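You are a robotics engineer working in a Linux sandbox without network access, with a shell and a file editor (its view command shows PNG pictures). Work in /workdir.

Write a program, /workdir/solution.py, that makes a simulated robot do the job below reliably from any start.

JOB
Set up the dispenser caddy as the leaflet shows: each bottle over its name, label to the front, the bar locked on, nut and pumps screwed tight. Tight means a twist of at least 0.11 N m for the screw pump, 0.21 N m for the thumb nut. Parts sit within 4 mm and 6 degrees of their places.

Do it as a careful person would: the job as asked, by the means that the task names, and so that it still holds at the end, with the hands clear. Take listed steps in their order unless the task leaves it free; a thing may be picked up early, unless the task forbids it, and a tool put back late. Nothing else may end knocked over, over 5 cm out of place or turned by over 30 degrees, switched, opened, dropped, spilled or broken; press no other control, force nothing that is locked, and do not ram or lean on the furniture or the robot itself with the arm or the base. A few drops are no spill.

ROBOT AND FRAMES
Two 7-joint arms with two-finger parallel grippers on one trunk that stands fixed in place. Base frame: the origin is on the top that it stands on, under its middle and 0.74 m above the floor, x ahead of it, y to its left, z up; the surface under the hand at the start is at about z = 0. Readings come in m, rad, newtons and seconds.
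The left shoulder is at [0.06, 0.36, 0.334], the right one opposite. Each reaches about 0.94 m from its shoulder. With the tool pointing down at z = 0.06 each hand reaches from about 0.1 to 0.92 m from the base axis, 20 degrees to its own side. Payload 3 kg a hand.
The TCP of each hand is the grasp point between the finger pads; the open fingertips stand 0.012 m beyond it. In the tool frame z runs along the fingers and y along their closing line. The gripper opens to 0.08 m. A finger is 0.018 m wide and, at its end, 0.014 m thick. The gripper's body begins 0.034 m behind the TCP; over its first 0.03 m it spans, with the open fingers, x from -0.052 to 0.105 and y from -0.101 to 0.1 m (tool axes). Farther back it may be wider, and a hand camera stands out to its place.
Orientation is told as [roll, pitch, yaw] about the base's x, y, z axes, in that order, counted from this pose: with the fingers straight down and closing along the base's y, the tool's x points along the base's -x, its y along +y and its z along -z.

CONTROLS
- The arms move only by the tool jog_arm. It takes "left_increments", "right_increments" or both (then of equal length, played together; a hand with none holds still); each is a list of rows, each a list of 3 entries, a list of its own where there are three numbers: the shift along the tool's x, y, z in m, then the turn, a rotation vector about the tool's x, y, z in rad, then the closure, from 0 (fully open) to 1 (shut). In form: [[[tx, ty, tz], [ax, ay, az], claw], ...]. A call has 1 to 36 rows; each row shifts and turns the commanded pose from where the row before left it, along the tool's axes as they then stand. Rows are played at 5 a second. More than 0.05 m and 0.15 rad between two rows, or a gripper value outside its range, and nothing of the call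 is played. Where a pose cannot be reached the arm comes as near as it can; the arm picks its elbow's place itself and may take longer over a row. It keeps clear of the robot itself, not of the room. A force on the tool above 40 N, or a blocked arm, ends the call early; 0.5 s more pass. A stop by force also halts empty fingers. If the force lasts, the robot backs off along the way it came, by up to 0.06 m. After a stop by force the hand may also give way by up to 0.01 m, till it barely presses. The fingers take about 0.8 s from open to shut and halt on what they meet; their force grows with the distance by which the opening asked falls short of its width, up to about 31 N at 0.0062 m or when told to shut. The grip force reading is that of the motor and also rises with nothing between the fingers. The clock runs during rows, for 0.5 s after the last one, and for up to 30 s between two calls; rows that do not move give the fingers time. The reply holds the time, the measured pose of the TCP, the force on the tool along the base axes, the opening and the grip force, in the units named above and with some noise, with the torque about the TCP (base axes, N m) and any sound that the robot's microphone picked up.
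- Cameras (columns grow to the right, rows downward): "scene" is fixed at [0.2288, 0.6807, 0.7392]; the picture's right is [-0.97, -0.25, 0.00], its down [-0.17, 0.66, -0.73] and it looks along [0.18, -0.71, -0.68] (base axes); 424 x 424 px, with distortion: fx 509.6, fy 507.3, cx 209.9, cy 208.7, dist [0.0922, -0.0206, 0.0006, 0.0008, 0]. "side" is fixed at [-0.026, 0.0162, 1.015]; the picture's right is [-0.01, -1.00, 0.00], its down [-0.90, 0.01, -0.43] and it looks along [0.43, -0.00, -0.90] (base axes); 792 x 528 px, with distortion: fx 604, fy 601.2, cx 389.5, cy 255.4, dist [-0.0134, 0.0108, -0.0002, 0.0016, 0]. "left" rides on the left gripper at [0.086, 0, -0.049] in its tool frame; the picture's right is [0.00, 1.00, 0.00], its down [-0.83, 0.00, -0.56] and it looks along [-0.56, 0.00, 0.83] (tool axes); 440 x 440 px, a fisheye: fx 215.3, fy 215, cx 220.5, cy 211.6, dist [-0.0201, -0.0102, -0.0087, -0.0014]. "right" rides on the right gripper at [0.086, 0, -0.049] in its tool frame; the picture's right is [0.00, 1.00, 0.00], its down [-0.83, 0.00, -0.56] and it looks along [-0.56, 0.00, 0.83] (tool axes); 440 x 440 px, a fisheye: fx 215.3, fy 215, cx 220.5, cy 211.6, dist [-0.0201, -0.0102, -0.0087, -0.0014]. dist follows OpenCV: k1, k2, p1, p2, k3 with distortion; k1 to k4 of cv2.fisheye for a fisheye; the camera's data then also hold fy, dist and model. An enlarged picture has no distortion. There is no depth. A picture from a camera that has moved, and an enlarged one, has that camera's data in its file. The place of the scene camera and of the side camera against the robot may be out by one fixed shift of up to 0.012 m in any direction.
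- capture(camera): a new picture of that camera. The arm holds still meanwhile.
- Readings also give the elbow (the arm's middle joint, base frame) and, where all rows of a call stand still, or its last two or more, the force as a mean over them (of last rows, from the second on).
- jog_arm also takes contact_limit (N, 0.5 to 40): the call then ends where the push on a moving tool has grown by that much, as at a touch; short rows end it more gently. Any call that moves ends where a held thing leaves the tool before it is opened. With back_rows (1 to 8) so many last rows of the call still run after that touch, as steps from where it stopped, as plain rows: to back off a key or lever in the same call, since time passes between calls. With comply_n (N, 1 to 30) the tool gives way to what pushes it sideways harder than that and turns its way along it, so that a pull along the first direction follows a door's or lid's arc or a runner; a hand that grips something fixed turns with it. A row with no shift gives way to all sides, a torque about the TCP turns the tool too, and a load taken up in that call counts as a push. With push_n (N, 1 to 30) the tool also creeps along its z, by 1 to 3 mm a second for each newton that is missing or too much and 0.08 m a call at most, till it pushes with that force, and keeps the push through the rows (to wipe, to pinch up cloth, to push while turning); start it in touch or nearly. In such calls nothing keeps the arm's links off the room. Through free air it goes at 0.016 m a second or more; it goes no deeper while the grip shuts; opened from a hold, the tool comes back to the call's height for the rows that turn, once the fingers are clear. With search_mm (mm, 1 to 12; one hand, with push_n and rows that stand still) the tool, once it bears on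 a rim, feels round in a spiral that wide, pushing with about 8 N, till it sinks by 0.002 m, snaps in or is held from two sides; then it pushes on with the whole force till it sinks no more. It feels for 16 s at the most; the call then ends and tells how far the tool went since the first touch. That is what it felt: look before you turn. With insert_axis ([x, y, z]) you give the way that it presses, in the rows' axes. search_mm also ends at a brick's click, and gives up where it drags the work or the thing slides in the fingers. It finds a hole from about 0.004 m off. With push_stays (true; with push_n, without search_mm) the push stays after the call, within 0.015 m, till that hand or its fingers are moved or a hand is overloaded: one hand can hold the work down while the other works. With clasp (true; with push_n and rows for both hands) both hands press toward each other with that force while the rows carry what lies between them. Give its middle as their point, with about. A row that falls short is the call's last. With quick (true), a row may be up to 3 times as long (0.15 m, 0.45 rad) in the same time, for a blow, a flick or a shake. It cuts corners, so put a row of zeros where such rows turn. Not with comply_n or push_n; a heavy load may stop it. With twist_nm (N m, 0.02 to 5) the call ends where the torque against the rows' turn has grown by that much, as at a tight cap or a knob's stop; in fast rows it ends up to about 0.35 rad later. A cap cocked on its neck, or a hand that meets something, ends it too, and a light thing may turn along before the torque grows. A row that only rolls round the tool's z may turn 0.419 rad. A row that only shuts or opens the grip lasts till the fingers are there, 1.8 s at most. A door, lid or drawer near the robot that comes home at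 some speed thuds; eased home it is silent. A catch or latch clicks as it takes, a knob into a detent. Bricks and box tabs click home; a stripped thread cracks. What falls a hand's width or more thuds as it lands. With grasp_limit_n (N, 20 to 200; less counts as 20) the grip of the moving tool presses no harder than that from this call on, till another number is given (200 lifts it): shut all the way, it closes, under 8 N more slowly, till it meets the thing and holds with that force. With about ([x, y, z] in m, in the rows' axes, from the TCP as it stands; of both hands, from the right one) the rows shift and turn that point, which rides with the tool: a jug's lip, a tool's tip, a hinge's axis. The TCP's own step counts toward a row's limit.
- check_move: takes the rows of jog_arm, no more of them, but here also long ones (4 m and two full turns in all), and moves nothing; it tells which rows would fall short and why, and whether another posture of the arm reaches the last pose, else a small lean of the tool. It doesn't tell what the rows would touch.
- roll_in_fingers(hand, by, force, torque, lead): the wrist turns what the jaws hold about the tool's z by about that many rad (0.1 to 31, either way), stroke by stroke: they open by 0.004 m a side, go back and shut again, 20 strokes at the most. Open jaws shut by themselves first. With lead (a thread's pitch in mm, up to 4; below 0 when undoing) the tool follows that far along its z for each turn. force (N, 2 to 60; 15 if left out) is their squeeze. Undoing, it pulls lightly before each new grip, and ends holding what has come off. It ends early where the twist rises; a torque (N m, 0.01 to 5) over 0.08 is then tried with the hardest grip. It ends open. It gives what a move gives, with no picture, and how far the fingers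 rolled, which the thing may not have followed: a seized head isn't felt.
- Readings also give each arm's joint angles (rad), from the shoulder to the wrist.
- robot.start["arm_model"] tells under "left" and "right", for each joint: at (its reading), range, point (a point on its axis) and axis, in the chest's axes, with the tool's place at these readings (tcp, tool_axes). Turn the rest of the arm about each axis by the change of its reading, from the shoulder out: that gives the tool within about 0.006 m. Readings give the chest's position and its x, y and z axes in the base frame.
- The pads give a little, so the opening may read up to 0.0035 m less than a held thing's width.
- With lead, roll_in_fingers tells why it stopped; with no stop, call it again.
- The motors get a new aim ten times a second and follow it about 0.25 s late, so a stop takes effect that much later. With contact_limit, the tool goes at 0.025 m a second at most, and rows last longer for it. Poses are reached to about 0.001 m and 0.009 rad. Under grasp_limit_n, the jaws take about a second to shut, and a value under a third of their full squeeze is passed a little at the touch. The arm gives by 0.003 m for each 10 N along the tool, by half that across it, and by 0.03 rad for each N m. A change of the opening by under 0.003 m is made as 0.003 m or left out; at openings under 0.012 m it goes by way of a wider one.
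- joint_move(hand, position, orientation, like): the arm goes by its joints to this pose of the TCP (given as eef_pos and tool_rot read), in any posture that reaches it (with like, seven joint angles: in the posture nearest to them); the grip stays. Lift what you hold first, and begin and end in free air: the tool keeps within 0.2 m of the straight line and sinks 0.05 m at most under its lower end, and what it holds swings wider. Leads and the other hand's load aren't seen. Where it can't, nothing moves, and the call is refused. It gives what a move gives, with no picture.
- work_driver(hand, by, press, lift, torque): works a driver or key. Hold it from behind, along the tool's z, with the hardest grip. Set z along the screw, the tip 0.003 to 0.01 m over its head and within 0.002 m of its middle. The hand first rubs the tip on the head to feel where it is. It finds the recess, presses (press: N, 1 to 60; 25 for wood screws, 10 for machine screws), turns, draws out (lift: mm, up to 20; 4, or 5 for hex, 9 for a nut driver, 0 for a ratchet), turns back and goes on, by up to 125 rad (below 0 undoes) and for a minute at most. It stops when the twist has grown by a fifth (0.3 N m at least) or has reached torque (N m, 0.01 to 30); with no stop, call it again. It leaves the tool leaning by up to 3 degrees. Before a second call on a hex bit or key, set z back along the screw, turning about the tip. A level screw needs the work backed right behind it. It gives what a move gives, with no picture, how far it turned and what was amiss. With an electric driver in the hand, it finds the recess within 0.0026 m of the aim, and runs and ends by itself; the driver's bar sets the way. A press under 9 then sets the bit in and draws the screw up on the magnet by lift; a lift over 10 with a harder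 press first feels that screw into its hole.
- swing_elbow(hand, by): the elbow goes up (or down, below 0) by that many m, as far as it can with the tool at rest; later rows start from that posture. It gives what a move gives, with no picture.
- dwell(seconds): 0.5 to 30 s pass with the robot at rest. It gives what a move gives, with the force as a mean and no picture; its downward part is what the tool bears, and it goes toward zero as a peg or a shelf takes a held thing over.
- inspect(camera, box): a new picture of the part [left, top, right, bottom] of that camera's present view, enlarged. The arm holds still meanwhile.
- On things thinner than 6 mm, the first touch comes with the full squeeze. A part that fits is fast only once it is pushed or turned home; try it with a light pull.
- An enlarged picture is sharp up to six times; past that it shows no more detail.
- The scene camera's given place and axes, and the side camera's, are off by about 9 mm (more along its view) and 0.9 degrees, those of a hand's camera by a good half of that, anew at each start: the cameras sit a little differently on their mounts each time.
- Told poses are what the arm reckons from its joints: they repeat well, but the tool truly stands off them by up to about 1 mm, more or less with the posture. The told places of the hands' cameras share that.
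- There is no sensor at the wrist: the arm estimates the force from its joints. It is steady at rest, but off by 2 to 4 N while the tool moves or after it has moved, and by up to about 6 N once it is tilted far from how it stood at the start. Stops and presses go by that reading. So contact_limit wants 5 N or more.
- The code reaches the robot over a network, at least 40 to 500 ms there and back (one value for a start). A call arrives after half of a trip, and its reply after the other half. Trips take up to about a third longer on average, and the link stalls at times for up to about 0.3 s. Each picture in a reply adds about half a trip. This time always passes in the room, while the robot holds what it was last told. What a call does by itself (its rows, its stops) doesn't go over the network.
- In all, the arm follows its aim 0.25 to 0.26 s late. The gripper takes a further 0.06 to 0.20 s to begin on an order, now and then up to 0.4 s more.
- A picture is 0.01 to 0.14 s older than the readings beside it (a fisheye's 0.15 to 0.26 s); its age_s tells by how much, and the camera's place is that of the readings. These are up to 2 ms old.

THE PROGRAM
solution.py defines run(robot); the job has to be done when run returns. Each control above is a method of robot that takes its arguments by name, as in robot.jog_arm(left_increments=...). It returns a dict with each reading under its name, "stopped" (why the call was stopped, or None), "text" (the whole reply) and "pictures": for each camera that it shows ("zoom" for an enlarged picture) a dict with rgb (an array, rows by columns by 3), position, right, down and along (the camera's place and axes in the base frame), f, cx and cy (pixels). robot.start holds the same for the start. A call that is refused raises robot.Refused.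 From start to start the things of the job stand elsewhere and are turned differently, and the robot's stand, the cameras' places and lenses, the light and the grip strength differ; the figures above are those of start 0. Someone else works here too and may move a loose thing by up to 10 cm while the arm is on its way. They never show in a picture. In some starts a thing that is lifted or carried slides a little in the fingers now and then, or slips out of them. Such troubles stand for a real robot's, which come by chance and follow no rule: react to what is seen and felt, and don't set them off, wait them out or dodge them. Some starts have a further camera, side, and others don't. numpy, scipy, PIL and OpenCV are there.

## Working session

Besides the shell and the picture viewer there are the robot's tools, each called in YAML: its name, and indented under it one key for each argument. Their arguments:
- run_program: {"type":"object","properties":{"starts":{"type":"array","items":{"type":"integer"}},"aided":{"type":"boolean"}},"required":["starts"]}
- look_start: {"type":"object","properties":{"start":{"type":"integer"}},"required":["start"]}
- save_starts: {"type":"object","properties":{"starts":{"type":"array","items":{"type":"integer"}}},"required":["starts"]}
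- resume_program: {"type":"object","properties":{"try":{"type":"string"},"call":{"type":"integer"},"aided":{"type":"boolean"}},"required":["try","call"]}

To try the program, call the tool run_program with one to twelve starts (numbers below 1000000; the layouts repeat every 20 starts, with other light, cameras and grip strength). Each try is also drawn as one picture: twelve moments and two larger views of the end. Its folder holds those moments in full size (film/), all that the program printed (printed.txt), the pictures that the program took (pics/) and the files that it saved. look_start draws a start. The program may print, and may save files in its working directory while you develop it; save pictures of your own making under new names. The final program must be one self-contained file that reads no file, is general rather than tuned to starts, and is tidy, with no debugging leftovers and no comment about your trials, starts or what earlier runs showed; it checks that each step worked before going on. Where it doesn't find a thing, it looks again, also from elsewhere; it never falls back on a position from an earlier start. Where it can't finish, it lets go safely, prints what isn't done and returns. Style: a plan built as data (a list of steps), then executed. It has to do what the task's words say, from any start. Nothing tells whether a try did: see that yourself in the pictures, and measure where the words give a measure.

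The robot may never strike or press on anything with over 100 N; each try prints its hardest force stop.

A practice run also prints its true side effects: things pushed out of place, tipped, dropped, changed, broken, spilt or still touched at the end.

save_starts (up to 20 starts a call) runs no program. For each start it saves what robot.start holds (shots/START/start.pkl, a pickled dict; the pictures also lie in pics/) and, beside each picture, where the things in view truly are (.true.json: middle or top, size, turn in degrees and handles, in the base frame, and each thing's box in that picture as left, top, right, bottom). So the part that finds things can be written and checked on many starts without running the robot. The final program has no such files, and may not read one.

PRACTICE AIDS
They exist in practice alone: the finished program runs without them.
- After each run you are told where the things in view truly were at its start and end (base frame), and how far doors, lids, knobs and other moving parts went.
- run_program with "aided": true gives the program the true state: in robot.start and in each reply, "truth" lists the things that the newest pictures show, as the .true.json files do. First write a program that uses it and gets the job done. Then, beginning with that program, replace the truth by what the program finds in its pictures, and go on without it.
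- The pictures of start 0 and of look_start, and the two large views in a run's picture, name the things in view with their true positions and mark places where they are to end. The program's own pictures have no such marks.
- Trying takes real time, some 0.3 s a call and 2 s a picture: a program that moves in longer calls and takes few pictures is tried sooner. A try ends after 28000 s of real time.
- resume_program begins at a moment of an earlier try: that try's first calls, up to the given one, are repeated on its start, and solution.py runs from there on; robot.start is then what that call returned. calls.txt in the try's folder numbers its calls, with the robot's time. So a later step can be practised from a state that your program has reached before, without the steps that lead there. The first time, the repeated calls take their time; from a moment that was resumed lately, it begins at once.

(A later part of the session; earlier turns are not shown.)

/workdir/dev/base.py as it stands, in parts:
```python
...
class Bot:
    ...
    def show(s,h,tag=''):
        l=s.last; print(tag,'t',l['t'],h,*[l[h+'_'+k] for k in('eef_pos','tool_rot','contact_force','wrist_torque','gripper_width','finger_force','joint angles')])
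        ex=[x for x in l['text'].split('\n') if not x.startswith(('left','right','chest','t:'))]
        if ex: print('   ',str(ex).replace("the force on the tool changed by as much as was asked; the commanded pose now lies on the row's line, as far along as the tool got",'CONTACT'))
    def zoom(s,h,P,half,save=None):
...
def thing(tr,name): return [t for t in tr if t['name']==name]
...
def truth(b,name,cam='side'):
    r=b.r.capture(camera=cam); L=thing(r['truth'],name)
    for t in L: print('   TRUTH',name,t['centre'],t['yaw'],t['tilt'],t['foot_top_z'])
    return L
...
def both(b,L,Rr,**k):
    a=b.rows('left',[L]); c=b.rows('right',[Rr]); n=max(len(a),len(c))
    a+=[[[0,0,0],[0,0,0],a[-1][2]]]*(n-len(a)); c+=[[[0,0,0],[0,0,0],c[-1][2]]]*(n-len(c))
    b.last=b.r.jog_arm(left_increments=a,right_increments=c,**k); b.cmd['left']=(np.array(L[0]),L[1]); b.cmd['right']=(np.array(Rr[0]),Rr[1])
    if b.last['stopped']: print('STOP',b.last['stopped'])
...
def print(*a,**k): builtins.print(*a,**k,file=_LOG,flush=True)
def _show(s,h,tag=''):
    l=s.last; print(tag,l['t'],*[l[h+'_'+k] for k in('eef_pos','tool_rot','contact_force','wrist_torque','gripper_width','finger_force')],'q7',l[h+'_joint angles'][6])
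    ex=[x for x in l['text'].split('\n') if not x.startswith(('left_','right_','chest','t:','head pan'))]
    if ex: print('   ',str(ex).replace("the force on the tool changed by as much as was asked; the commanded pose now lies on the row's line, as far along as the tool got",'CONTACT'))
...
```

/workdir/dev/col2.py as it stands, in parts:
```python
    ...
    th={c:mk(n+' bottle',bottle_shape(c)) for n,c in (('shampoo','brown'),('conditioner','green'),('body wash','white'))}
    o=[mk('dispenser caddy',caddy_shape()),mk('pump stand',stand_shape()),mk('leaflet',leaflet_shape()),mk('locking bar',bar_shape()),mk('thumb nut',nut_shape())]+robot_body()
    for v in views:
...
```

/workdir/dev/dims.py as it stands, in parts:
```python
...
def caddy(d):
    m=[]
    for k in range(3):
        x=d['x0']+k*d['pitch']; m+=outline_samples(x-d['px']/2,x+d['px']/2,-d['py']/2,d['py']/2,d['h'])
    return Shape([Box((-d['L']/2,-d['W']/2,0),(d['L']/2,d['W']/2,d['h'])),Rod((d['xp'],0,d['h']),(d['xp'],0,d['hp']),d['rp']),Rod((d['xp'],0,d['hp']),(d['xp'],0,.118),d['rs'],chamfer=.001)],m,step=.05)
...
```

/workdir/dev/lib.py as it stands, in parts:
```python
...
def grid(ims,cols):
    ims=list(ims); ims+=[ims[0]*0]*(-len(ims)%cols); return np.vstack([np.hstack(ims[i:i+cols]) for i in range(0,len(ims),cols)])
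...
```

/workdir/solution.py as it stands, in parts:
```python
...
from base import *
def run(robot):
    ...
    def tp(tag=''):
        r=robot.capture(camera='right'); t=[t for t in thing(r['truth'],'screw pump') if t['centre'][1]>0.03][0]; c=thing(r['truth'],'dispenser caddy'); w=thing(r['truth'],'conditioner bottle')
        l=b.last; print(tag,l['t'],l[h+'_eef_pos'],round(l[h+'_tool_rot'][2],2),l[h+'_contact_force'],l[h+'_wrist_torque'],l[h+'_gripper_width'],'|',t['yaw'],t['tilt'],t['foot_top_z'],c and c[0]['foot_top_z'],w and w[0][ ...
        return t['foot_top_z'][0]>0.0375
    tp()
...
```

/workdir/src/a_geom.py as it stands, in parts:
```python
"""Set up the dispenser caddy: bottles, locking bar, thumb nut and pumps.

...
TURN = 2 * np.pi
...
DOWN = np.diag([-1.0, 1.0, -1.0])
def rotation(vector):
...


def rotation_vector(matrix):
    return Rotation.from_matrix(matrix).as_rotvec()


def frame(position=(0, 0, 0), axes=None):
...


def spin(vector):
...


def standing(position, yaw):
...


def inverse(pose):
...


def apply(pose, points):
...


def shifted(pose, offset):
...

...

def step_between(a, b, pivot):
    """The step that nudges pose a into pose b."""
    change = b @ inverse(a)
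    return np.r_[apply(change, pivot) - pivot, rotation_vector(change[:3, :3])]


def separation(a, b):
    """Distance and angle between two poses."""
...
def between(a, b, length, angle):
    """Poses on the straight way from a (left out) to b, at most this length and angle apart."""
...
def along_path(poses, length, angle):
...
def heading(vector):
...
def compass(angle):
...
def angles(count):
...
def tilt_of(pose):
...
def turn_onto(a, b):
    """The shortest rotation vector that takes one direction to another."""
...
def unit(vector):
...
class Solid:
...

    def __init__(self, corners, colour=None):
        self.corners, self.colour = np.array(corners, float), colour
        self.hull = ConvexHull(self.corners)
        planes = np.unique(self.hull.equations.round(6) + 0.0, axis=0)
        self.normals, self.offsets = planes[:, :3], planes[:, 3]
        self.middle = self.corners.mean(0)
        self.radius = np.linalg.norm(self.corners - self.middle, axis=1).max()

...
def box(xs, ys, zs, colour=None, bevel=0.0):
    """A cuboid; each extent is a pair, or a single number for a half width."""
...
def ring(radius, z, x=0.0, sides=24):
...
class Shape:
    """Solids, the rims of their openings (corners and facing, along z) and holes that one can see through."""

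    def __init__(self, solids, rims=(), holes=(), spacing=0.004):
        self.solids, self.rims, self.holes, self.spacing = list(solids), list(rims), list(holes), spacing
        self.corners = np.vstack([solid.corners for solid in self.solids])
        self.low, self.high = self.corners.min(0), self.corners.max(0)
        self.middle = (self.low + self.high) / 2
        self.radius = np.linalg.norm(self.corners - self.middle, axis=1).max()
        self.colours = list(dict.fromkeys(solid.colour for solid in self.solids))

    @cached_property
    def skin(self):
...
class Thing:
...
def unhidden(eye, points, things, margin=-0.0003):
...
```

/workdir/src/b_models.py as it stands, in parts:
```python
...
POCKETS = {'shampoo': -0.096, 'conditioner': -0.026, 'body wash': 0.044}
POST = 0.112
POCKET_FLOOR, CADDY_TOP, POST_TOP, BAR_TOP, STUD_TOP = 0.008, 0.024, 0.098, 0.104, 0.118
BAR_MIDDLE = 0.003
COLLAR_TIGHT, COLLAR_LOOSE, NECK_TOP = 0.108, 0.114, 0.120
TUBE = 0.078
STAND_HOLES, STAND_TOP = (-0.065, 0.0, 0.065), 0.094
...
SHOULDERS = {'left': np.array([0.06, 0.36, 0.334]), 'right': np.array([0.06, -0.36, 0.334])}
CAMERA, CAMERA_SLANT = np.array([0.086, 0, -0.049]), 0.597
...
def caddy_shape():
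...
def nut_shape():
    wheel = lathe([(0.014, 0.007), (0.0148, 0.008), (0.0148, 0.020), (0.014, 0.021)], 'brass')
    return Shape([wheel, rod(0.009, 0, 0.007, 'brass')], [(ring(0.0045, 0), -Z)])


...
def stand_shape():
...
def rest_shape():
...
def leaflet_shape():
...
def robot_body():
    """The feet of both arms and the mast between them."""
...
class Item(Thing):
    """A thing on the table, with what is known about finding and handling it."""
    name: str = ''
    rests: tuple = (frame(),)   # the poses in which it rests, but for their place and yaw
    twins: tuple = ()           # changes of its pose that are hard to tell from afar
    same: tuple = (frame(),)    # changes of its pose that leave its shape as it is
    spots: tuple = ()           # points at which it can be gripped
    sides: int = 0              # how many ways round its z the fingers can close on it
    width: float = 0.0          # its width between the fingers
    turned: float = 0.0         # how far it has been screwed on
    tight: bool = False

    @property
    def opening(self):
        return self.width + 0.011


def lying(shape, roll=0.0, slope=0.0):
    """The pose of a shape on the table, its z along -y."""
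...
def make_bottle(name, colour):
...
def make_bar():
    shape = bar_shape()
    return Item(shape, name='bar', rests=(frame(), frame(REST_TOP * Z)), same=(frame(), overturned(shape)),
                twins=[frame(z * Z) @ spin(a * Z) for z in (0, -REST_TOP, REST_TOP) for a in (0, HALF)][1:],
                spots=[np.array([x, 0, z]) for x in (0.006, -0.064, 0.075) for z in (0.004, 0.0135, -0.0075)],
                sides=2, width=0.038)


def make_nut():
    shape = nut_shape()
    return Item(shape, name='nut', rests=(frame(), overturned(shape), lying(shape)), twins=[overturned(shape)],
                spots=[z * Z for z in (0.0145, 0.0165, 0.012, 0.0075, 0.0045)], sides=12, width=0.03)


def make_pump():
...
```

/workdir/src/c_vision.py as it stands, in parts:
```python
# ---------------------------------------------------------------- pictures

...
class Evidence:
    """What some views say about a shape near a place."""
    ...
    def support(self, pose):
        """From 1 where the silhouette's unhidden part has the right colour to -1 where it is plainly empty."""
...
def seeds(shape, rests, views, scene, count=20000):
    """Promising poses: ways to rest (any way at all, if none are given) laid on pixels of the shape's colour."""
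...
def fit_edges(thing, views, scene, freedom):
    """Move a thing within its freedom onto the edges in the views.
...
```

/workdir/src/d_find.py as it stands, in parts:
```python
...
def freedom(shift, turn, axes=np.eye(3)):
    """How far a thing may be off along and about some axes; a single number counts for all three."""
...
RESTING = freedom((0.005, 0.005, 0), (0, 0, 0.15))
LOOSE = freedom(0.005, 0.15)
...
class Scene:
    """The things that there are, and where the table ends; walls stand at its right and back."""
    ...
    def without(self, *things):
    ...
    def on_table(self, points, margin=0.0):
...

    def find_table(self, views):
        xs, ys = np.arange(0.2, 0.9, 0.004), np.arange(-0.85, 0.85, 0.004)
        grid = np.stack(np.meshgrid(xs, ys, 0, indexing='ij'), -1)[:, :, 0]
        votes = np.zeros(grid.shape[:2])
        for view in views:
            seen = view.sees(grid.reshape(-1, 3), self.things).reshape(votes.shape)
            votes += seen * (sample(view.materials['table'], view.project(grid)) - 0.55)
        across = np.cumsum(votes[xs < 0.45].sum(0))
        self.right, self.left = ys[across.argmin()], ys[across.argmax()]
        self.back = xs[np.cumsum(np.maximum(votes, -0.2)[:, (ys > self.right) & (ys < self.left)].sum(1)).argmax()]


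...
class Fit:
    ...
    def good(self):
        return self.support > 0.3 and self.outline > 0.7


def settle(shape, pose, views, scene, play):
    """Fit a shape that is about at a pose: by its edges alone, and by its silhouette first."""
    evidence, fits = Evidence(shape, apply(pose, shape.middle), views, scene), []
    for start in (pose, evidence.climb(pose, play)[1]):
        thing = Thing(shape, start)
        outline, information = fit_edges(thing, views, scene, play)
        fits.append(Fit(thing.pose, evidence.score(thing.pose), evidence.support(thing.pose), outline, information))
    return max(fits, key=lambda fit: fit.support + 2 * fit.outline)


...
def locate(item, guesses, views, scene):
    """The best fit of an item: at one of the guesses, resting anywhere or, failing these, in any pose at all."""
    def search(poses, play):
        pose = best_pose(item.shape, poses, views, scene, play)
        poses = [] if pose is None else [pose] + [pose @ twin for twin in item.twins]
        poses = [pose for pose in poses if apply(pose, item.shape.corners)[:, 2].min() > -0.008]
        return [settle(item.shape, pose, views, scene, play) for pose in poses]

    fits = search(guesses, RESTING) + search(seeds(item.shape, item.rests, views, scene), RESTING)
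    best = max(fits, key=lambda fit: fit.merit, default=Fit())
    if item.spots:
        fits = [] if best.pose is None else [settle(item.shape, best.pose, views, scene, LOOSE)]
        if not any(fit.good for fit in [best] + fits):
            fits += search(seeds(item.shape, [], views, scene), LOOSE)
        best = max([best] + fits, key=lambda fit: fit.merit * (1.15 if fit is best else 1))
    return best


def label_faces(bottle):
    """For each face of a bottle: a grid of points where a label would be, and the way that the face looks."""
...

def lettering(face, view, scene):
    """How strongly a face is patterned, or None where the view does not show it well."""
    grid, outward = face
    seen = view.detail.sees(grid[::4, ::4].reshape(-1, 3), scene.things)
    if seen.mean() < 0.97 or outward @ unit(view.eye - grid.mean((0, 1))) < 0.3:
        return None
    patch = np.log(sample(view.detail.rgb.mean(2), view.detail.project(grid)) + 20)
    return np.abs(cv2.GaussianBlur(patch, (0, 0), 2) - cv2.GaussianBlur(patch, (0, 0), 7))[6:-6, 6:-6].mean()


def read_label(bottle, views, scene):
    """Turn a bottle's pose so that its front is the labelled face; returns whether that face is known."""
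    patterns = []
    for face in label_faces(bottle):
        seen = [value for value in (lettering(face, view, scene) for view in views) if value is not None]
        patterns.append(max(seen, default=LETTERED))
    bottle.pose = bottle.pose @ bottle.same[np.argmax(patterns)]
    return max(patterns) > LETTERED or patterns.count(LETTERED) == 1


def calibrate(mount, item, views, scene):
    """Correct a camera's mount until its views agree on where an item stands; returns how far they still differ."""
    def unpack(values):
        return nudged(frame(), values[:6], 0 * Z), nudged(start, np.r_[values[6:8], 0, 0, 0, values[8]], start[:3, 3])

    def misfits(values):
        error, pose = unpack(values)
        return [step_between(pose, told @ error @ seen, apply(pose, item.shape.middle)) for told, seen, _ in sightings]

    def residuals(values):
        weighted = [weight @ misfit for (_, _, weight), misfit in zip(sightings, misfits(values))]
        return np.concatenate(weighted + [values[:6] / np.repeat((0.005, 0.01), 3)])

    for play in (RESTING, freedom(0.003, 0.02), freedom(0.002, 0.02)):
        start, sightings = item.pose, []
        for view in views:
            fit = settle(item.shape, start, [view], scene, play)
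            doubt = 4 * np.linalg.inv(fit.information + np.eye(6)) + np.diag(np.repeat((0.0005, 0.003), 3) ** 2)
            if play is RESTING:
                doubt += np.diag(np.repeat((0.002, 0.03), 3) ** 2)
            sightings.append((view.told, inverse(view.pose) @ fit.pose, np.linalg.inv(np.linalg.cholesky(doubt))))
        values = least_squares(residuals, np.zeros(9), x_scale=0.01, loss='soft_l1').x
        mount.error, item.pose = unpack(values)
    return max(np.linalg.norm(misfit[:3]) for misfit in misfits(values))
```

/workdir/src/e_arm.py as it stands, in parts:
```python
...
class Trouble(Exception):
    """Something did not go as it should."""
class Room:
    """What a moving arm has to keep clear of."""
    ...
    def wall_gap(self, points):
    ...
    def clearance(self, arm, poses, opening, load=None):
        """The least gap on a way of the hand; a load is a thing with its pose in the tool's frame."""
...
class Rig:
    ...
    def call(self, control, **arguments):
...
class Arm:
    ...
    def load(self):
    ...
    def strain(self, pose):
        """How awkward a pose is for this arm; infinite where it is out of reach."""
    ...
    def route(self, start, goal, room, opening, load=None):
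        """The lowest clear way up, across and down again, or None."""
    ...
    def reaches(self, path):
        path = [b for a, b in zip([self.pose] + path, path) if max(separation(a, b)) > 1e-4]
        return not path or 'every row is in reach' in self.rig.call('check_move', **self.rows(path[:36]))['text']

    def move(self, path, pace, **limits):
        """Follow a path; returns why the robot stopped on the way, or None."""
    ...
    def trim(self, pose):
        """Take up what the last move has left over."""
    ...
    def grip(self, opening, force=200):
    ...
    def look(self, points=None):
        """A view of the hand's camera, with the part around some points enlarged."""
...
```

```bash
cd /workdir && python3 - <<'E'
p='src/a_geom.py'; s=open(p).read()
s=s.replace('''    def __init__(self, solids, rims=(), holes=(), spacing=0.004):
        self.solids, self.rims, self.holes, self.spacing = list(solids), list(rims), list(holes), spacing
''','''    def __init__(self, solids, rims=(), holes=(), spacing=0.004, turned=False):
        self.solids, self.rims, self.holes, self.spacing, self.turned = solids, rims, holes, spacing, turned
''')
s=s.replace('''    """Solids, the rims of their openings (corners and facing, along z) and holes that one can see through."""''','''    """Solids, the rims of their openings (corners and facing, along z) and holes that one can see through.

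    A turned shape looks the same from all round its z.
    """''')
open(p,'w').write(s)
p='src/b_models.py'; s=open(p).read()
s=s.replace("[(ring(0.0045, 0), -Z)])","[(ring(0.0045, 0), -Z)], turned=True)")
s=s.replace("""    turned: float = 0.0         # how far it has been screwed on
    tight: bool = False
""","""    tries: int = 0              # how often it has been reached for
""")
s=s.replace("""spots=[np.array([x, 0, z]) for x in (0.006, -0.064, 0.075) for z in (0.004, 0.0135, -0.0075)],
                sides=2""","""spots=[np.array([x, 0, 0.004]) for x in (0.006, -0.064, 0.075)], sides=2""")
s=s.replace("spots=[z * Z for z in (0.0145, 0.0165, 0.012, 0.0075, 0.0045)]","spots=[0.0145 * Z, 0.0075 * Z]")
s=s.replace("COLLAR_TIGHT, COLLAR_LOOSE, NECK_TOP = 0.108, 0.114, 0.120\n","NUT_LOOSE, NUT_PITCH = 0.111, 0.00125\nCOLLAR_TIGHT, COLLAR_LOOSE, COLLAR_PITCH = 0.108, 0.114, 0.003\n")
open(p,'w').write(s)
p='src/d_find.py'; s=open(p).read()
s=s.replace('''        outline, information = fit_edges(thing, views, scene, play)
''','''        outline, information = fit_edges(thing, views, scene, play)
        if shape.turned:
            thing.pose = frame(thing.pose[:3, 3], rotation(turn_onto(pose[:3, 2], thing.pose[:3, 2])) @ pose[:3, :3])
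''')
s=s.replace('''        if not any(fit.good for fit in [best] + fits):
            fits += search(seeds(item.shape, [], views, scene), LOOSE)
        best = max([best] + fits, key=lambda fit: fit.merit * (1.15 if fit is best else 1))
''','''        if not any(fit.good for fit in [best] + fits):
            fits += search(seeds(item.shape, [], views, scene), LOOSE)
        best = max([best] + [fit for fit in fits if fit.outline > best.outline + 0.04], key=lambda fit: fit.merit)
''')
s=s.replace("self.support > 0.3 and self.outline > 0.7","self.support > 0.25 and self.outline > 0.68")
open(p,'w').write(s)
E
cat > src/f_plan.py <<'E'
# ---------------------------------------------------------- planning moves

STANDOFF = 0.07
SNUG = 0.0015


@dataclass(eq=False)
class Place:
    """Where a part can be put: a pose on another thing or, with no anchor, on the table."""
    offset: np.ndarray
    anchor: Item = None
    stops: tuple = (0.025,)     # heights above it from which the hand takes aim
    slack: float = 0.003        # how much higher the part may come to rest
    aside: float = 0.0          # how far the hand steps aside at the first stop to see past the part

    @property
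    def pose(self):
        return self.anchor.pose @ self.offset if self.anchor else self.offset

    def entrance(self, grasp):
        return shifted(self.pose, self.stops[0] * Z) @ grasp @ frame(self.aside * Y)

    def holds(self, part):
        """Whether a part sits here; a screwed part may have any yaw, and may have sunk along its thread."""
        step = step_between(self.pose, part.pose, part.pose[:3, 3])
        turn = tilt_of(part.pose) if part.sides > 4 else np.linalg.norm(step[3:])
        return np.hypot(*step[:2]) < 0.004 and -0.01 < step[2] < 0.0035 and turn < 0.1


def backed(pose, distance=STANDOFF):
    return pose @ frame(-distance * Z)


def hand_fits(arm, part, pose, room):
    """How much room the hand has on its way in to a pose, or out of it."""
    return room.clearance(arm, [backed(pose, back) for back in (0, 0.012, 0.025, 0.045, STANDOFF)], part.opening)


def cramp(gap):
    return max(0.008 - gap, 0) / 0.008


def holds_on(part, arms, room):
    """The ways to take hold of a part where it is: cost, arm and the hand's pose in the part's frame."""
    up = part.pose[2, :3]
    first = heading(up) if part.sides > 4 and abs(up[2]) < 0.98 else 0.0
    for side, lean, arm in itertools.product(first + angles(part.sides), angles(24), arms):
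        axes, found = rotation(side * Z) @ rotation(lean * Y) @ DOWN, 0
        if up @ axes[:, 2] > -0.55 or abs(up @ axes[:, 1]) > 0.6:
            continue
        for (rank, spot), back in itertools.product(enumerate(part.spots), (0, 0.0025, 0.005, 0.0095)):
            grasp = backed(frame(spot, axes), back)
            cost = arm.strain(part.pose @ grasp) + 0.3 * rank + 30 * back + 4 * abs(up @ axes[:, 1])
            gap = hand_fits(arm, part, part.pose @ grasp, room) if cost < np.inf and found < 2 else 0
            if gap > SNUG:
                found += 1
                yield cost + cramp(gap), arm, grasp


def ways_out(part, room):
    """Lists of offsets along which a part comes free of its neighbours, the plainest first."""
    axis = part.pose[:3, 2]
    ways = [[(0.03 - part.shape.low[2]) * axis]] if axis[2] > 0.95 else []
    ways.append([0.04 * Z])
    for distance, direction in itertools.product((0.02, 0.045, 0.075, 0.11), [axis, -axis, *map(compass, angles(12))]):
        slide = 0.003 * Z + distance * direction
        if slide[2] > 0:
            ways.append([0.003 * Z, slide, slide + 0.04 * Z])
    allowed = min(room.gap(part), 0) - 0.0015
    for way in ways:
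        poses = along_path([shifted(part.pose, offset) for offset in [0 * Z] + way + [way[-1] + 0.1 * Z]], 0.005, 1)
        if all(room.gap(Thing(part.shape, pose)) > allowed for pose in poses):
            yield way


def way_to_place(arm, part, grasp, start, place, room):
    """The hand's path with a part to the entrance of a place and down, or None where it does not fit."""
    hand, entrance = place.pose @ grasp, place.entrance(grasp)
    if hand_fits(arm, part, hand, room) > SNUG < room.clearance(arm, between(hand, entrance, 0.015, 1), part.width):
        path = arm.route(start, entrance, room, part.width, Thing(part.shape, inverse(grasp)))
        return path and path + [hand]
    return None


def free_spots(room, radius):
    """For each arm, the spot of the table within easy reach that has the most room around it."""
    low = room.points[room.points[:, 2] < 0.2, :2]
    for shoulder in SHOULDERS.values():
        spots = [shoulder * (1, 1, 0) + reach * compass(bearing)
                 for reach in np.arange(0.32, 0.52, 0.03) for bearing in np.arange(-1.5, 1.55, 0.1)]
        gaps = [min(np.linalg.norm(low - spot[:2], axis=1).min(), room.wall_gap(spot[None]) - 0.06, 0.16)
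                - 0.05 * np.linalg.norm(spot[:2] - (0.35, 0.7 * shoulder[1])) if room.scene.on_table(spot, 0.12) else 0
                for spot in spots]
        if max(gaps) > radius:
            yield spots[np.argmax(gaps)], heading(spots[np.argmax(gaps)] - shoulder)


def viewpoints(centre):
    """Cost, eye and the hand's poses that put its camera there with a point in view."""
    for azimuth, slant, distance in itertools.product(angles(16), (0.5, 0.8), (0.22, 0.3, 0.4)):
        eye = centre + distance * (np.sin(slant) * compass(azimuth) + np.cos(slant) * Z)
        for dip, skew in ((0, 0), (-0.3, 0), (0.3, 0), (0, -0.6), (0, 0.6)):
            axes = rotation((azimuth + HALF + skew) * Z) @ rotation((CAMERA_SLANT - slant + dip) * Y) @ DOWN
            yield 5 * distance + abs(dip) + abs(skew), tuple(eye), frame(eye - axes @ CAMERA, axes)


def marks_on(item):
    """Points of an item that are worth seeing, with the directions that they face."""
    if item.sides == 4:
        return map(np.array, zip(*[(grid[i, j], outward) for grid, outward in label_faces(item)
                                   for i in (0, -1) for j in (0, -1)]))
    outward = np.array([compass(angle) for angle in angles(16)])
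    return apply(item.pose, item.spots[0] if item.spots else item.shape.middle) + 0.012 * outward, outward


E
cat > src/g_job.py <<'E'
# ----------------------------------------------------------------- the job

SURVEY = [('left', 0.42), ('left', 0.13), ('right', -0.38), ('right', -0.12)]
NOOKS = [(0.15, 0.15), (0.15, -0.15), (0.5, -0.4), (0.5, 0.45), (0.15, 0.6), (0.2, -0.52)]
NUDGES = [0 * Z] + [radius * compass(angle + 150 * radius) for radius in (0.0018, 0.0035) for angle in angles(6)]
NUT_TORQUE = 0.28
COLLAR_TURN = 12.62


class Job:
    def __init__(self, robot):
        self.rig = Rig(robot)
        self.arms, self.busy = list(self.rig.arms.values()), None
        self.leaflet, self.rest = Item(leaflet_shape(), name='leaflet'), Item(rest_shape(), name='bar rest')
        self.caddy = Item(caddy_shape(), name='caddy', twins=[spin(HALF * Z)])
        self.stand = Item(stand_shape(), name='pump stand')
        self.bottles = {name: make_bottle(name, colour) for name, colour in zip(POCKETS, ('brown', 'green', 'white'))}
        self.bar, self.nut, self.pumps = make_bar(), make_nut(), [make_pump() for _ in POCKETS]
        self.items = [self.leaflet, self.caddy, self.stand, *self.bottles.values(), self.bar, *self.pumps, self.nut]
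        self.scene = Scene(robot_body() + self.items + [self.rest])
        self.pockets = {name: Place(frame((x, 0, POCKET_FLOOR)), self.caddy, (0.13, 0.026)) for name, x in POCKETS.items()}
        self.bar_seat = Place(frame((BAR_MIDDLE, 0, POST_TOP)), self.caddy, (0.05, 0.032), aside=0.06)
        self.studs = [Place(standing((POST, 0, NUT_LOOSE), yaw), self.caddy, (0.04, 0.016), 0.0025) for yaw in angles(4)]
        self.necks = {name: Place(frame((COLLAR_LOOSE - POCKET_FLOOR) * Z), bottle, (TUBE + 0.03, 0.018), 0.0025)
                      for name, bottle in self.bottles.items()}
        self.holes = [Place(standing((x, 0, STAND_TOP), yaw), self.stand, (TUBE + 0.025, TUBE + 0.008), 0.04)
                      for x in STAND_HOLES for yaw in angles(12)]
        self.screwed = dict.fromkeys(POCKETS, 0.0)

    # moving about

    def park(self, arm):
        goal = frame(PARKING[arm.side], DOWN)
        if separation(arm.pose, goal)[0] > 0.02:
            high = shifted(arm.pose, max(0.32 - arm.pose[2, 3], 0) * Z)
            arm.go(arm.route(arm.pose, goal, Room(self.scene), arm.opening) or [high, high] + arm.arc(high, goal))

    def use(self, arm):
        """Clear the way for one arm."""
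        self.busy = arm
        for other in self.arms:
            if other is not arm:
                self.park(other)

    def let_go(self, arm, opening):
        arm.held = None
        arm.grip(opening)
        arm.move([backed(arm.pose)], SLOW, contact_limit=12)

    # looking

    def guesses(self, item):
        """The poses that a part has in the places made for it."""
        places, sunk = [], (0,)
        if item in self.pumps:
            places = self.holes + [replace(neck, offset=neck.offset @ standing(-depth * Z, yaw))
                                   for neck in self.necks.values() for depth in (0, 0.003, 0.006) for yaw in angles(8)]
        elif item is self.nut:
            places = [replace(self.studs[0], offset=frame((POST, 0, z))) for z in (NUT_LOOSE, BAR_TOP)]
        elif item is self.bar:
            places = [self.bar_seat]
        elif item.sides:
            places = self.pockets.values()
        return [place.pose for place in places if place.anchor.pose is not None]

    def find(self, item, views, former):
        known = [] if former is None else [former]
        fit = locate(item, known + self.guesses(item), views, self.scene.without(item))
        if fit.fair:
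            item.pose = min((fit.pose @ turn for turn in item.same),
                            key=lambda pose: 9 * tilt_of(pose) + sum(separation(pose, old)[1] for old in known))

    def confirm(self, item, views, slack):
        """Whether views bear out an item's pose, or at least don't speak against it; it follows them beyond a slack."""
        others = self.scene.without(item)
        fit = settle(item.shape, item.pose, views, others, RESTING)
        if fit.fair and np.dot(separation(fit.pose, item.pose), (1, item.shape.radius)) > slack:
            item.pose = fit.pose
        return fit.fair or Evidence(item.shape, item.middle, views, others).support(item.pose) > -0.1

    def take_stock(self, views, items, slack, anew=None):
        """Check some items against views, and look anew for those that are not where they were."""
        doubtful = {item: item.pose for item in items
                    if item is anew or item.pose is None or not self.confirm(item, views, slack)}
        for item in doubtful:
            item.pose = None
        for item, former in doubtful.items():
            self.find(item, views, former)

    def overview(self):
        views = []
        for side, y in SURVEY:
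            arm = self.rig.arms[side]
            if arm is not self.busy:
                self.park(arm)
            self.use(arm)
            arm.grip(FULL_OPENING)
            self.travel(arm, frame((0.4, y, 0.36), rotation(0.5 * Y) @ DOWN))
            views.append(arm.look())
        return views

    def travel(self, arm, goal):
        path = arm.route(arm.pose, goal, Room(self.scene), arm.opening)
        if not path:
            raise Trouble(f'there is no clear way for the {arm.side} arm')
        arm.go(path)

    def look_round(self, item, views, arms):
        """A close view of an item from a side that the views so far leave out."""
        points, outward = marks_on(item)
        others, room = self.scene.without(item).things, Room(self.scene)

        @lru_cache(None)
        def sight(eye):
            clear = unhidden(np.array(eye), points, others)
            return clear, clear & (np.sum(unit(eye - points) * outward, 1) > 0.37)

        fresh = ~np.any([sight(tuple(view.eye))[1] for view in views] + [np.zeros(len(points), bool)], 0)
        options = [(cost + arm.strain(pose) + 0.4 * (arm is not self.busy) - 2 * sight(eye)[0].mean()
                    - 8 * (sight(eye)[1] & fresh).mean() + sum(np.linalg.norm(eye - v.eye) < 0.1 for v in views), arm, pose)
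                   for cost, eye, pose in viewpoints(item.middle) for arm in arms]
        for cost, arm, pose in sorted(options, key=lambda option: option[0]):
            if cost < np.inf and pose[2, 3] > 0.15 and room.clearance(arm, [pose], FULL_OPENING) > 0.025:
                self.use(arm)
                path = arm.route(arm.pose, pose, room, FULL_OPENING)
                if path and arm.reaches(path):
                    arm.go(path)
                    if arm.closure:
                        arm.grip(FULL_OPENING)
                    return arm.look(item.corners)
        raise Trouble(f'there is no way to look at the {item.name}')

    def search(self, item):
        """Look for a missing item behind other things and in the corners of the table."""
        hides = [thing.middle for thing in (self.stand, self.caddy) if thing.pose is not None]
        for spot in hides + [np.r_[nook, 0.03] for nook in NOOKS]:
            nook, views = Item(Shape([box(0.1, 0.1, 0.03)]), frame(spot), 'table'), []
            for _ in range(2):
                views.append(self.look_round(nook, views, self.arms))
            self.find(item, views, None)
            if item.pose is not None:
                return
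        raise Trouble(f'the {item.name} is nowhere to be seen')

    def examine(self, item):
        """Place an item and its neighbours from close by, and find the label of a bottle."""
        if item.pose is None:
            self.search(item)
        views = []
        for _ in range(6):
            expected = item.pose
            views.append(self.look_round(item, views, self.arms))
            if len(views) > 1:
                centre = item.middle
                near = [other for other in self.items if other.pose is None
                        or other.shape.distance(apply(inverse(other.pose), centre)) < 0.1]
                self.take_stock(views, near, 0.001, item)
                if item.pose is None:
                    raise Trouble(f'the {item.name} is not where it was')
                if np.linalg.norm(item.middle - centre) > 0.025:
                    views = []
                elif item.sides != 4 or read_label(item, views, self.scene.without(item)) or len(views) > 3:
                    return
        raise Trouble(f'the {item.name} cannot be made out')

    def refit(self, item, view, play, leeway=0.012):
        """Bring an item's pose up to date with one more view."""
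        fit = settle(item.shape, item.pose, [view], self.scene.without(item), play)
        if not fit.fair or np.linalg.norm(fit.pose[:3, 3] - item.pose[:3, 3]) > leeway:
            raise Trouble(f'the {item.name} is not where it was')
        item.pose = fit.pose

    # taking and putting

    def waiting_places(self, part):
        """Where a part can be put down to be gripped afresh: first upright, then lying."""
        room = Room(self.scene.without(part))
        spots = list(free_spots(room, part.shape.radius + 0.01))
        if part in self.pumps:
            upright = [hole for hole in self.holes if room.gap(Thing(part.shape, shifted(hole.pose, 0.005 * Z))) > -0.001]
        else:
            upright = [Place(standing(spot, yaw)) for spot, _ in spots for yaw in angles(12)]
        rests = [rest for rest in part.rests if abs(rest[2, 2]) < 0.5]
        return [upright, [Place(standing(spot, bearing + turn) @ rest @ same) for spot, bearing in spots
                          for turn in (0, QUARTER, HALF) for rest in rests for same in part.same]]

    def plan_pick(self, part, levels):
        """Arm, grasp, path and way out for taking a part so that it can go to a place of the earliest level."""
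        room = Room(self.scene.without(part))
        holds, ways = list(holds_on(part, self.arms, Room(self.scene))), list(itertools.islice(ways_out(part, room), 5))
        for places in levels:
            options = [(cost + arm.strain(place.pose @ grasp) + 0.2 * (arm is not self.busy), arm, grasp, place)
                       for cost, arm, grasp in holds for place in places]
            refusals = 0
            for cost, arm, grasp, place in sorted(options, key=lambda option: option[0]):
                if cost == np.inf or refusals > 30:
                    break
                hand = part.pose @ grasp
                exits = ([shifted(hand, offset) for offset in way] for way in ways)
                out = next((poses for poses in exits
                            if room.clearance(arm, along_path([hand] + poses, 0.012, 1), part.width) > SNUG), None)
                onward = out and way_to_place(arm, part, grasp, out[-1], place, room)
                if onward:
                    self.use(arm)
                    path = arm.route(arm.pose, backed(hand), Room(self.scene), part.opening)
                    if path and arm.reaches(path + [hand] + out + onward):
                        return arm, grasp, path, [pose[:3, 3] - hand[:3, 3] for pose in out]
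                    refusals += 1
        raise Trouble(f'there is no way to take the {part.name} and put it down')

    def take(self, arm, part, grasp, path, play=RESTING, force=200):
        """Go to a part, make sure of it with a last look and shut the fingers on it."""
        arm.grip(part.opening)
        arm.go(path)
        self.refit(part, arm.look(part.corners), play)
        hand = part.pose @ grasp
        arm.go([backed(hand, STANDOFF - 0.005), backed(hand, 0.01), hand], SLOW, contact_limit=12)
        arm.trim(hand)
        arm.grip(0, force)
        if abs(arm.opening - part.width) > 0.004:
            raise Trouble(f'the fingers did not close on the {part.name}')
        arm.held, arm.grasp = part, inverse(part.pose) @ arm.pose

    def take_aim(self, arm, place, anchor_in_view):
        """See how the held part sits in the fingers and where its place is."""
        part = arm.held
        view = arm.look(np.vstack([part.corners, apply(place.pose, part.spots[:1])]))
        spins = 0.1 * (part.sides > 4) + 0.005
        self.refit(part, view, freedom((0.003, 0.0003, 0.003), (0.005, 0.1, spins), arm.pose[:3, :3]), 0.04)
        arm.grasp = inverse(part.pose) @ arm.pose
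        if place.anchor and anchor_in_view:
            self.refit(place.anchor, view, 0.4 * RESTING)

    def set_down(self, arm, place):
        """Lower the held part from the entrance of a place until it sits there; returns whether it does."""
        part, room = arm.held, Room(self.scene.without(arm.held))

        def hand(offset):
            return shifted(place.pose, offset) @ arm.grasp

        for height in place.stops[1:] + place.stops[-1:]:
            self.take_aim(arm, place, not place.aside or arm.pose[2, 3] > hand(place.stops[-1] * Z)[2, 3] + 0.005)
            if hand_fits(arm, part, hand(0 * Z), room) < SNUG / 2:
                return False
            level = hand((part.pose[2, 3] - place.pose[2, 3]) * Z)
            arm.go([level, level, hand(height * Z)], SLOW, contact_limit=10)
        for nudge in NUDGES if place.anchor else NUDGES[:1]:
            above = hand(nudge + place.stops[-1] * Z)
            arm.go([above], SLOW)
            arm.trim(above)
            touched = arm.move([hand(nudge - 0.003 * Z)], GENTLE, contact_limit=7)
            if part.pose[2, 3] < place.pose[2, 3] + place.slack:
                return True
            arm.go([shifted(arm.pose, (above[2, 3] - arm.pose[2, 3]) * Z)], SLOW)
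            self.take_aim(arm, place, not place.aside)
        return False

    def deliver(self, arm, levels):
        """Put the held part into a place of the earliest level that will have it."""
        part, failed = arm.held, []
        while len(failed) < 3:
            room = Room(self.scene.without(part))
            places = [place for level in levels for place in sorted(level, key=lambda p: arm.strain(p.pose @ arm.grasp))
                      if arm.strain(place.pose @ arm.grasp) < np.inf
                      and all(separation(place.pose, other.pose)[0] > 0.001 for other in failed)]
            paths = ((place, way_to_place(arm, part, arm.grasp, arm.pose, place, room)) for place in places)
            place, path = next(((place, path) for place, path in paths if path and arm.reaches(path)), (None, None))
            if not place:
                break
            arm.go(path[:-1])
            if self.set_down(arm, place):
                return self.let_go(arm, part.opening)
            arm.go([shifted(arm.pose, (place.stops[0] + place.pose[2, 3] - part.pose[2, 3]) * Z)], SLOW)
            failed.append(place)
        raise Trouble(f'the {part.name} cannot be put down')

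    def bring(self, choose, places):
        """Move a part until it is seen to sit in one of some places; returns it."""
        for _ in range(6):
            part = choose()
            self.examine(part)
            if part is not choose():
                continue
            if any(place.holds(part) for place in places):
                return part
            part.tries += 1
            levels = [places] + self.waiting_places(part)
            arm, grasp, path, way_out = self.plan_pick(part, levels)
            self.take(arm, part, grasp, path)
            arm.go([shifted(arm.pose, offset) for offset in way_out], SLOW, contact_limit=14)
            self.deliver(arm, levels)
            part.tries = 0
        raise Trouble(f'the {part.name} does not stay in its place')

    # screwing

    def turn(self, part, sides, angle, pitch):
        """Grip a screw part from above and turn it in by up to an angle; returns the arm and the angle."""
        room, upright = Room(self.scene.without(part)), standing(part.pose[:3, 3], heading(part.pose[:3, 0]))
        part.pose = upright
        for sweep in (angle, 0.7 * angle, 0.4 * angle):
            options = []
            for arm, side in itertools.product(self.arms, sides):
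                grasp = frame(part.spots[0], rotation(side * Z) @ DOWN)
                poses = [upright @ grasp @ spin(share * sweep * Z) for share in np.linspace(0, 1, 12)]
                options.append((max(map(arm.strain, poses)) + 0.5 * (arm is not self.busy), arm, grasp, poses))
            for cost, arm, grasp, poses in sorted(options, key=lambda option: option[0]):
                if cost < np.inf and room.clearance(arm, poses, part.opening) > SNUG:
                    self.use(arm)
                    path = arm.route(arm.pose, backed(poses[0]), Room(self.scene), part.opening)
                    if path and arm.reaches(path + poses):
                        self.take(arm, part, grasp, path, freedom((0.002, 0.002, 0.001), (0, 0, 0.15)), 20)
                        start = arm.pose @ frame(0.0008 * Z)
                        arm.go([start @ standing(a * pitch / TURN * Z, a) for a in np.linspace(0, sweep, 12)], BRISK)
                        return arm, sweep
        raise Trouble(f'there is no room to turn the {part.name}')

    # the steps

    def get_bearings(self):
        for arm in self.arms:
            arm.go([shifted(arm.pose, max(0.43 - arm.pose[2, 3], 0) * Z)])
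        views = self.overview()
        self.scene.find_table(views)
        self.take_stock(views, self.items, 0)
        if self.caddy.pose is None or self.leaflet.pose is None:
            raise Trouble('the caddy or the leaflet is not in sight')
        for arm in self.arms[::-1]:
            close = []
            for _ in range(4):
                close.append(self.look_round(self.caddy, close, [arm]))
            if calibrate(arm.mount, self.caddy, close, Scene(robot_body() + [self.leaflet])) > 0.003:
                raise Trouble(f'the views of the {arm.side} camera do not agree')
        self.scene.find_table(views)
        for item in self.items:
            if item is not self.caddy:
                item.pose = None
        self.take_stock(views, self.items, 0.004)

    def seat_bottle(self, name):
        self.bring(lambda: self.bottles[name], [self.pockets[name]])

    def seat_bar(self):
        self.bring(lambda: self.bar, [self.bar_seat])

    def screw_nut(self):
        self.bring(lambda: self.nut, self.studs)
        arm, sweep = self.turn(self.nut, angles(12), 2.1, NUT_PITCH)
        axes, stops, arm.held = arm.pose[:3, :3], 0, None
        for _ in range(6):
            reply = self.rig.call('roll_in_fingers', hand=arm.side, by=0.8 if stops else 21, force=15,
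                                  torque=NUT_TORQUE, lead=1000 * NUT_PITCH)
            stops = stops + 1 if 'rose to the torque' in reply['text'] else 0
            arm.grip(self.nut.opening)
            if stops == 2:
                break
            arm.go([frame(arm.pose[:3, 3], axes)])
        self.let_go(arm, self.nut.opening)
        self.examine(self.nut)
        if stops < 2 or not self.studs[0].holds(self.nut) or self.nut.pose[2, 3] > BAR_TOP + 0.002:
            raise Trouble('the nut is not tight on the bar')

    def pump_for(self, name):
        """The pump on a bottle, or else the handiest of those that are on none."""
        def order(pump):
            if pump.pose is None:
                return 1, 9
            on = [other for other, neck in self.necks.items() if separation(neck.pose, pump.pose)[0] < 0.015]
            if on:
                return 0 if name in on else 2, 0
            return 1, pump.tries + round(tilt_of(pump.pose), 1) + 0.01 * self.pumps.index(pump)
        return min(self.pumps, key=order)

    def screw_pump(self, name):
        """Turn a pump in, stroke by stroke, until it stays behind in fingers that squeeze with 20 N."""
        pump = self.bring(lambda: self.pump_for(name), [self.necks[name]])
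        for _ in range(14):
            angle = np.clip(COLLAR_TURN + 0.5 - self.screwed[name], 0.6, HALF)
            arm, sweep = self.turn(pump, (QUARTER, -QUARTER), angle, COLLAR_PITCH)
            expected = pump.pose
            self.let_go(arm, pump.opening)
            self.refit(pump, arm.look(pump.corners), freedom((0.002, 0.002, 0.001), (0, 0, 0.3)))
            lag = wrap(heading(pump.pose[:3, 0]) - heading(expected[:3, 0]))
            self.screwed[name] += sweep - lag
            if lag > 0.2 and pump.pose[2, 3] < COLLAR_TIGHT + 0.002:
                return
        raise Trouble(f'the pump of the {name} does not come tight')

    def check_all(self):
        for arm in self.arms:
            self.park(arm)

    def recover(self):
        """Put down what is held, take the hands out of the way and see where everything is now."""
        self.release()
        self.take_stock(self.overview(), self.items, 0.004)

    def release(self):
        for arm in self.arms:
            part = arm.held
            if part and any(place.holds(part) for place in [*self.necks.values(), *self.studs]):
                self.let_go(arm, part.opening)
            elif part:
                try:
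                    arm.go([shifted(arm.pose, 0.02 * Z)], SLOW, contact_limit=14)
                    self.deliver(arm, self.waiting_places(part))
                except Trouble:
                    arm.held = None
                    if arm.opening > 0.003:
                        arm.move([shifted(arm.pose, -arm.pose[2, 3] * Z)], SLOW, contact_limit=7)
                    self.let_go(arm, part.opening)
            elif arm.pose[2, 3] < 0.15:
                self.let_go(arm, min(max(arm.opening, 0.03) + 0.011, FULL_OPENING))


@dataclass
class Step:
    """What to do, and for which bottles; among these the order is free."""
    task: str
    action: object
    names: tuple = ((),)


EACH_BOTTLE = [(name,) for name in POCKETS]
PLAN = [
    Step('find the things on the table', Job.get_bearings),
    Step('stand the {} over its name, label to the front', Job.seat_bottle, EACH_BOTTLE),
    Step('lay the bar over the necks and the stud', Job.seat_bar),
    Step('screw the nut tight', Job.screw_nut),
    Step('screw a pump tight on the {}', Job.screw_pump, EACH_BOTTLE),
    Step('check the finished caddy', Job.check_all),
]
ATTEMPTS = 5


def carry_out(job, step):
    """Do a step, with fresh attempts after trouble; returns the tasks that are left undone."""
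    waiting, troubled = list(step.names), False
    for _ in range(ATTEMPTS + 2 * len(waiting)):
        try:
            if troubled:
                job.recover()
            step.action(job, *waiting[0])
            print('done:', step.task.format(*waiting.pop(0)))
            troubled = False
        except Trouble as trouble:
            print('trouble:', trouble)
            waiting, troubled = waiting[1:] + waiting[:1], True
        if not waiting:
            break
    return [step.task.format(*names) for names in waiting]


def run(robot):
    job, undone = Job(robot), []
    for step in PLAN:
        undone += [step.task.format(*names) for names in step.names] if undone else carry_out(job, step)
    try:
        job.release()
        for arm in job.arms:
            job.park(arm)
    except Trouble as trouble:
        print('trouble:', trouble)
    for task in undone:
        print('NOT DONE:', task)
E
cat > dev/harness.py <<'E'
"""dev only: wraps the program's namespace with logging; also replays logs offline"""
import pickle,time,os,sys,traceback,builtins,numpy as np,cv2
np.set_printoptions(precision=2,suppress=True,linewidth=220)
TN={'caddy':'dispenser caddy','bar':'locking bar','nut':'thumb nut','pump':'screw pump'}
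def pack(r):
    r=dict(r); r['pictures']={k:dict(p,rgb=cv2.imencode('.png',np.asarray(p['rgb']))[1]) for k,p in (r.get('pictures') or {}).items()}; return r
def unpack(r):
    r=dict(r); r['pictures']={k:dict(p,rgb=cv2.imdecode(p['rgb'],1)) for k,p in r['pictures'].items()}; return r
def records(path):
    with open(path,'rb') as f:
        while True:
            try: yield pickle.load(f)
            except (EOFError,pickle.UnpicklingError): return
class Stop(BaseException): pass
class Proxy:
    def __init__(s,robot,out,save=True):
        s.r=robot; s.Refused=robot.Refused; s.n=0; s.out=out; s.truth={}; s.t=0
        s.f=open('calls.pkl','wb') if save else None
        s.start=s.note('start',{},robot.start)
    def note(s,name,k,r):
        if s.f: pickle.dump((name,k,pack(r)),s.f); s.f.flush()
        if r.get('truth') and r.get('pictures'):
            for n in {t['name'] for t in r['truth']}:
                new=[t for t in r['truth'] if t['name']==n]
                s.truth[n]=new+([t for t in s.truth.get(n,[]) if all(np.linalg.norm(np.subtract(t['centre'],u['centre']))>.02 for u in new)][:3-len(new)] if n=='screw pump' else [])
        s.t=r.get('t',s.t)
        return {k:v for k,v in r.items() if k!='truth'}
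    def __getattr__(s,name):
        def f(**k):
            s.n+=1
            try: r=getattr(s.r,name)(**k)
            except s.Refused as e:
                s.out('REFUSED',name,e)
                if s.f: pickle.dump((name,k,dict(refused=str(e),pictures={})),s.f)
                raise
            if hasattr(s.r,'i'): s.n=s.r.i
            ex=[x for x in r['text'].split('\n') if x.strip() and not x.startswith(('left_','right_','chest','t:','head pan','truth')) and 'joints allow' not in x and 'every row' not in x]
            if ex and name not in('capture','inspect'):
                h=k.get('hand') or ('left' if 'left_increments' in k else 'right')
                s.out('   >',name,h[0],r.get(h+'_eef_pos'),r.get(h+'_contact_force'),' | '.join(ex).replace("the force on the tool changed by as much as was asked; the commanded pose now lies on the row's line, as far along as the tool got",'CONTACT')[:230])
            return s.note(name,k,r)
        return f
class Replay:
    class Refused(Exception): pass
    def __init__(s,path,stop=10**9):
        s.R=list(records(path)); s.i=0; s.start=unpack(s.R[0][2]); s.stop=stop
    def __getattr__(s,name):
        def f(**k):
            while name!='check_move' and s.i+1<len(s.R) and s.R[s.i+1][0]=='check_move': s.i+=1
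            if s.i+1>=min(len(s.R),s.stop+1): raise Stop('end of log')
            if s.R[s.i+1][0]!=name:
                if name=='check_move': return dict(text='every row is in reach')
                raise Stop(f'diverged at {s.i+1}: {name} vs {s.R[s.i+1][0]}')
            s.i+=1; r=s.R[s.i][2]
            if 'refused' in r: raise s.Refused(r['refused'])
            return unpack(r)
        return f
def instrument(g,robot,save=True,logfile='log.txt'):
    F=open(logfile,'w') if logfile else sys.stdout; t0=time.time(); P=None
    def out(*a): builtins.print(f'[{P.n if P else 0:4d} {P.t if P else 0:5.0f} {time.time()-t0:4.0f}]',*a,file=F,flush=True)
    P=Proxy(robot,out,save); g['P']=P; g['out']=out
    def pr(*a):
        out('##',*a)
        if save and not str(a[0]).startswith('done'): builtins.print(P.n,*a)
    g['print']=pr
    def err(item,pose=None):
        pose=item.pose if pose is None else pose
        if pose is None: return 'None'
        m=g['apply'](pose,item.shape.middle); T=P.truth.get(TN.get(item.name,item.name)); tilt=np.degrees(g['tilt_of'](pose)); yaw=np.degrees(g['heading'](pose[:3,0]))
        s=f'{(pose[:3,3]*1e3).round(1)} y{yaw:.0f} t{tilt:.1f}'
        if T:
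            t=min(T,key=lambda t:np.linalg.norm(t['centre']-m)); s+=f' err{((m-t["centre"])*1e3).round(1)} dy{(yaw-t["yaw"]+180)%360-180:.0f} T{t["tilt"]}'
        return s
    g['err']=err; last={}
    def wrap(owner,name,after=None,before=None):
        fn=owner[name] if isinstance(owner,dict) else getattr(owner,name)
        def w(*a,**k):
            if before: before(*a,**k)
            r=fn(*a,**k)
            if after: after(r,*a,**k)
            return r
        if isinstance(owner,dict): owner[name]=w
        else: setattr(owner,name,w)
    g['hook']=wrap; J=g['Job']; fs=lambda f:f's{f.support:.2f} o{f.outline:.2f}'
    wrap(J,'__init__',lambda r,j,*a:g.update(JOB=j))
    wrap(g,'settle',lambda r,*a:last.update(fit=r))
    wrap(g,'locate',lambda r,item,gs,views,sc:out(f' locate {item.name} v{len(views)}',fs(r),f'sc{r.score*1e4:.0f}',err(item,r.pose) if r.pose is not None else None))
    wrap(J,'confirm',lambda r,j,item,*a:(not r or not last['fit'].fair) and out(' confirm',item.name,r,fs(last['fit']),err(item)))
    fn=J.refit
    def refit(j,item,*a,**k):
        p0=item.pose
        try: fn(j,item,*a,**k)
        finally: f=last['fit']; st=g['step_between'](p0,f.pose,p0[:3,3]); out(' refit',item.name,fs(f),'d',(st[:3]*1e3).round(1),np.degrees(st[3:]).round(1),err(item,f.pose))
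    J.refit=refit
    wrap(g,'calibrate',lambda r,m,item,*a:out('calibrate',round(r*1e3,2),(m.error[:3,3]*1e3).round(1),(g['rotation_vector'](m.error[:3,:3])*1e3).round(1),err(item)))
    pat=[]
    wrap(g,'lettering',lambda r,*a:pat.append(None if r is None else round(float(r)*1e3,1)))
    wrap(g,'read_label',lambda r,b,*a:(out(' label',r,pat,err(b)),pat.clear()))
    def gr(grasp): return f'spot{(grasp[:3,3]*1e3).round(1)} z{grasp[:3,2].round(2)} x{grasp[:3,0].round(2)}'
    wrap(J,'plan_pick',lambda r,j,part,*a:out('PICK',part.name,r[0].side,gr(r[1]),'out',(r[3][-1]*1e3).round()))
    wrap(J,'set_down',lambda r,j,arm,pl:out('SET',arm.held.name,r,'z',round((arm.held.pose[2,3]-pl.pose[2,3])*1e3,1),'on',pl.anchor.name if pl.anchor else ('table',pl.pose[:3,3].round(2),pl.pose[2,2].round(1))))
    wrap(J,'turn',lambda r,j,part,*a:out('TURN',part.name,r[0].side,round(r[1],2),{k[0]:round(v,2) for k,v in j.screwed.items() if v}))
    wrap(g['Scene'],'find_table',lambda r,s,*a:out('table',round(s.left,3),round(s.right,3),round(s.back,3)))
    return P
def wrapped(g):
    run=g['run']
    def go(robot):
        P=instrument(g,robot)
        try: run(P)
        except Exception: g['out'](traceback.format_exc()); builtins.print(traceback.format_exc()[-600:])
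        g['out']('END')
    return go
E
cat > build.sh <<'E'
#!/bin/bash
# build.sh [final]
cd /workdir; cat src/[a-z]_*.py > solution.py
[ "$1" = final ] || printf "\n\nimport sys; sys.path.insert(0,'/workdir/dev'); import harness; run = harness.wrapped(globals())\n" >> solution.py
python3 -m py_compile solution.py && wc -l solution.py
E
chmod +x build.sh; sed -i "s/        places, sunk = \[\], (0,)/        places = []/" src/g_job.py; ./build.sh
```

```text
1665 solution.py
```

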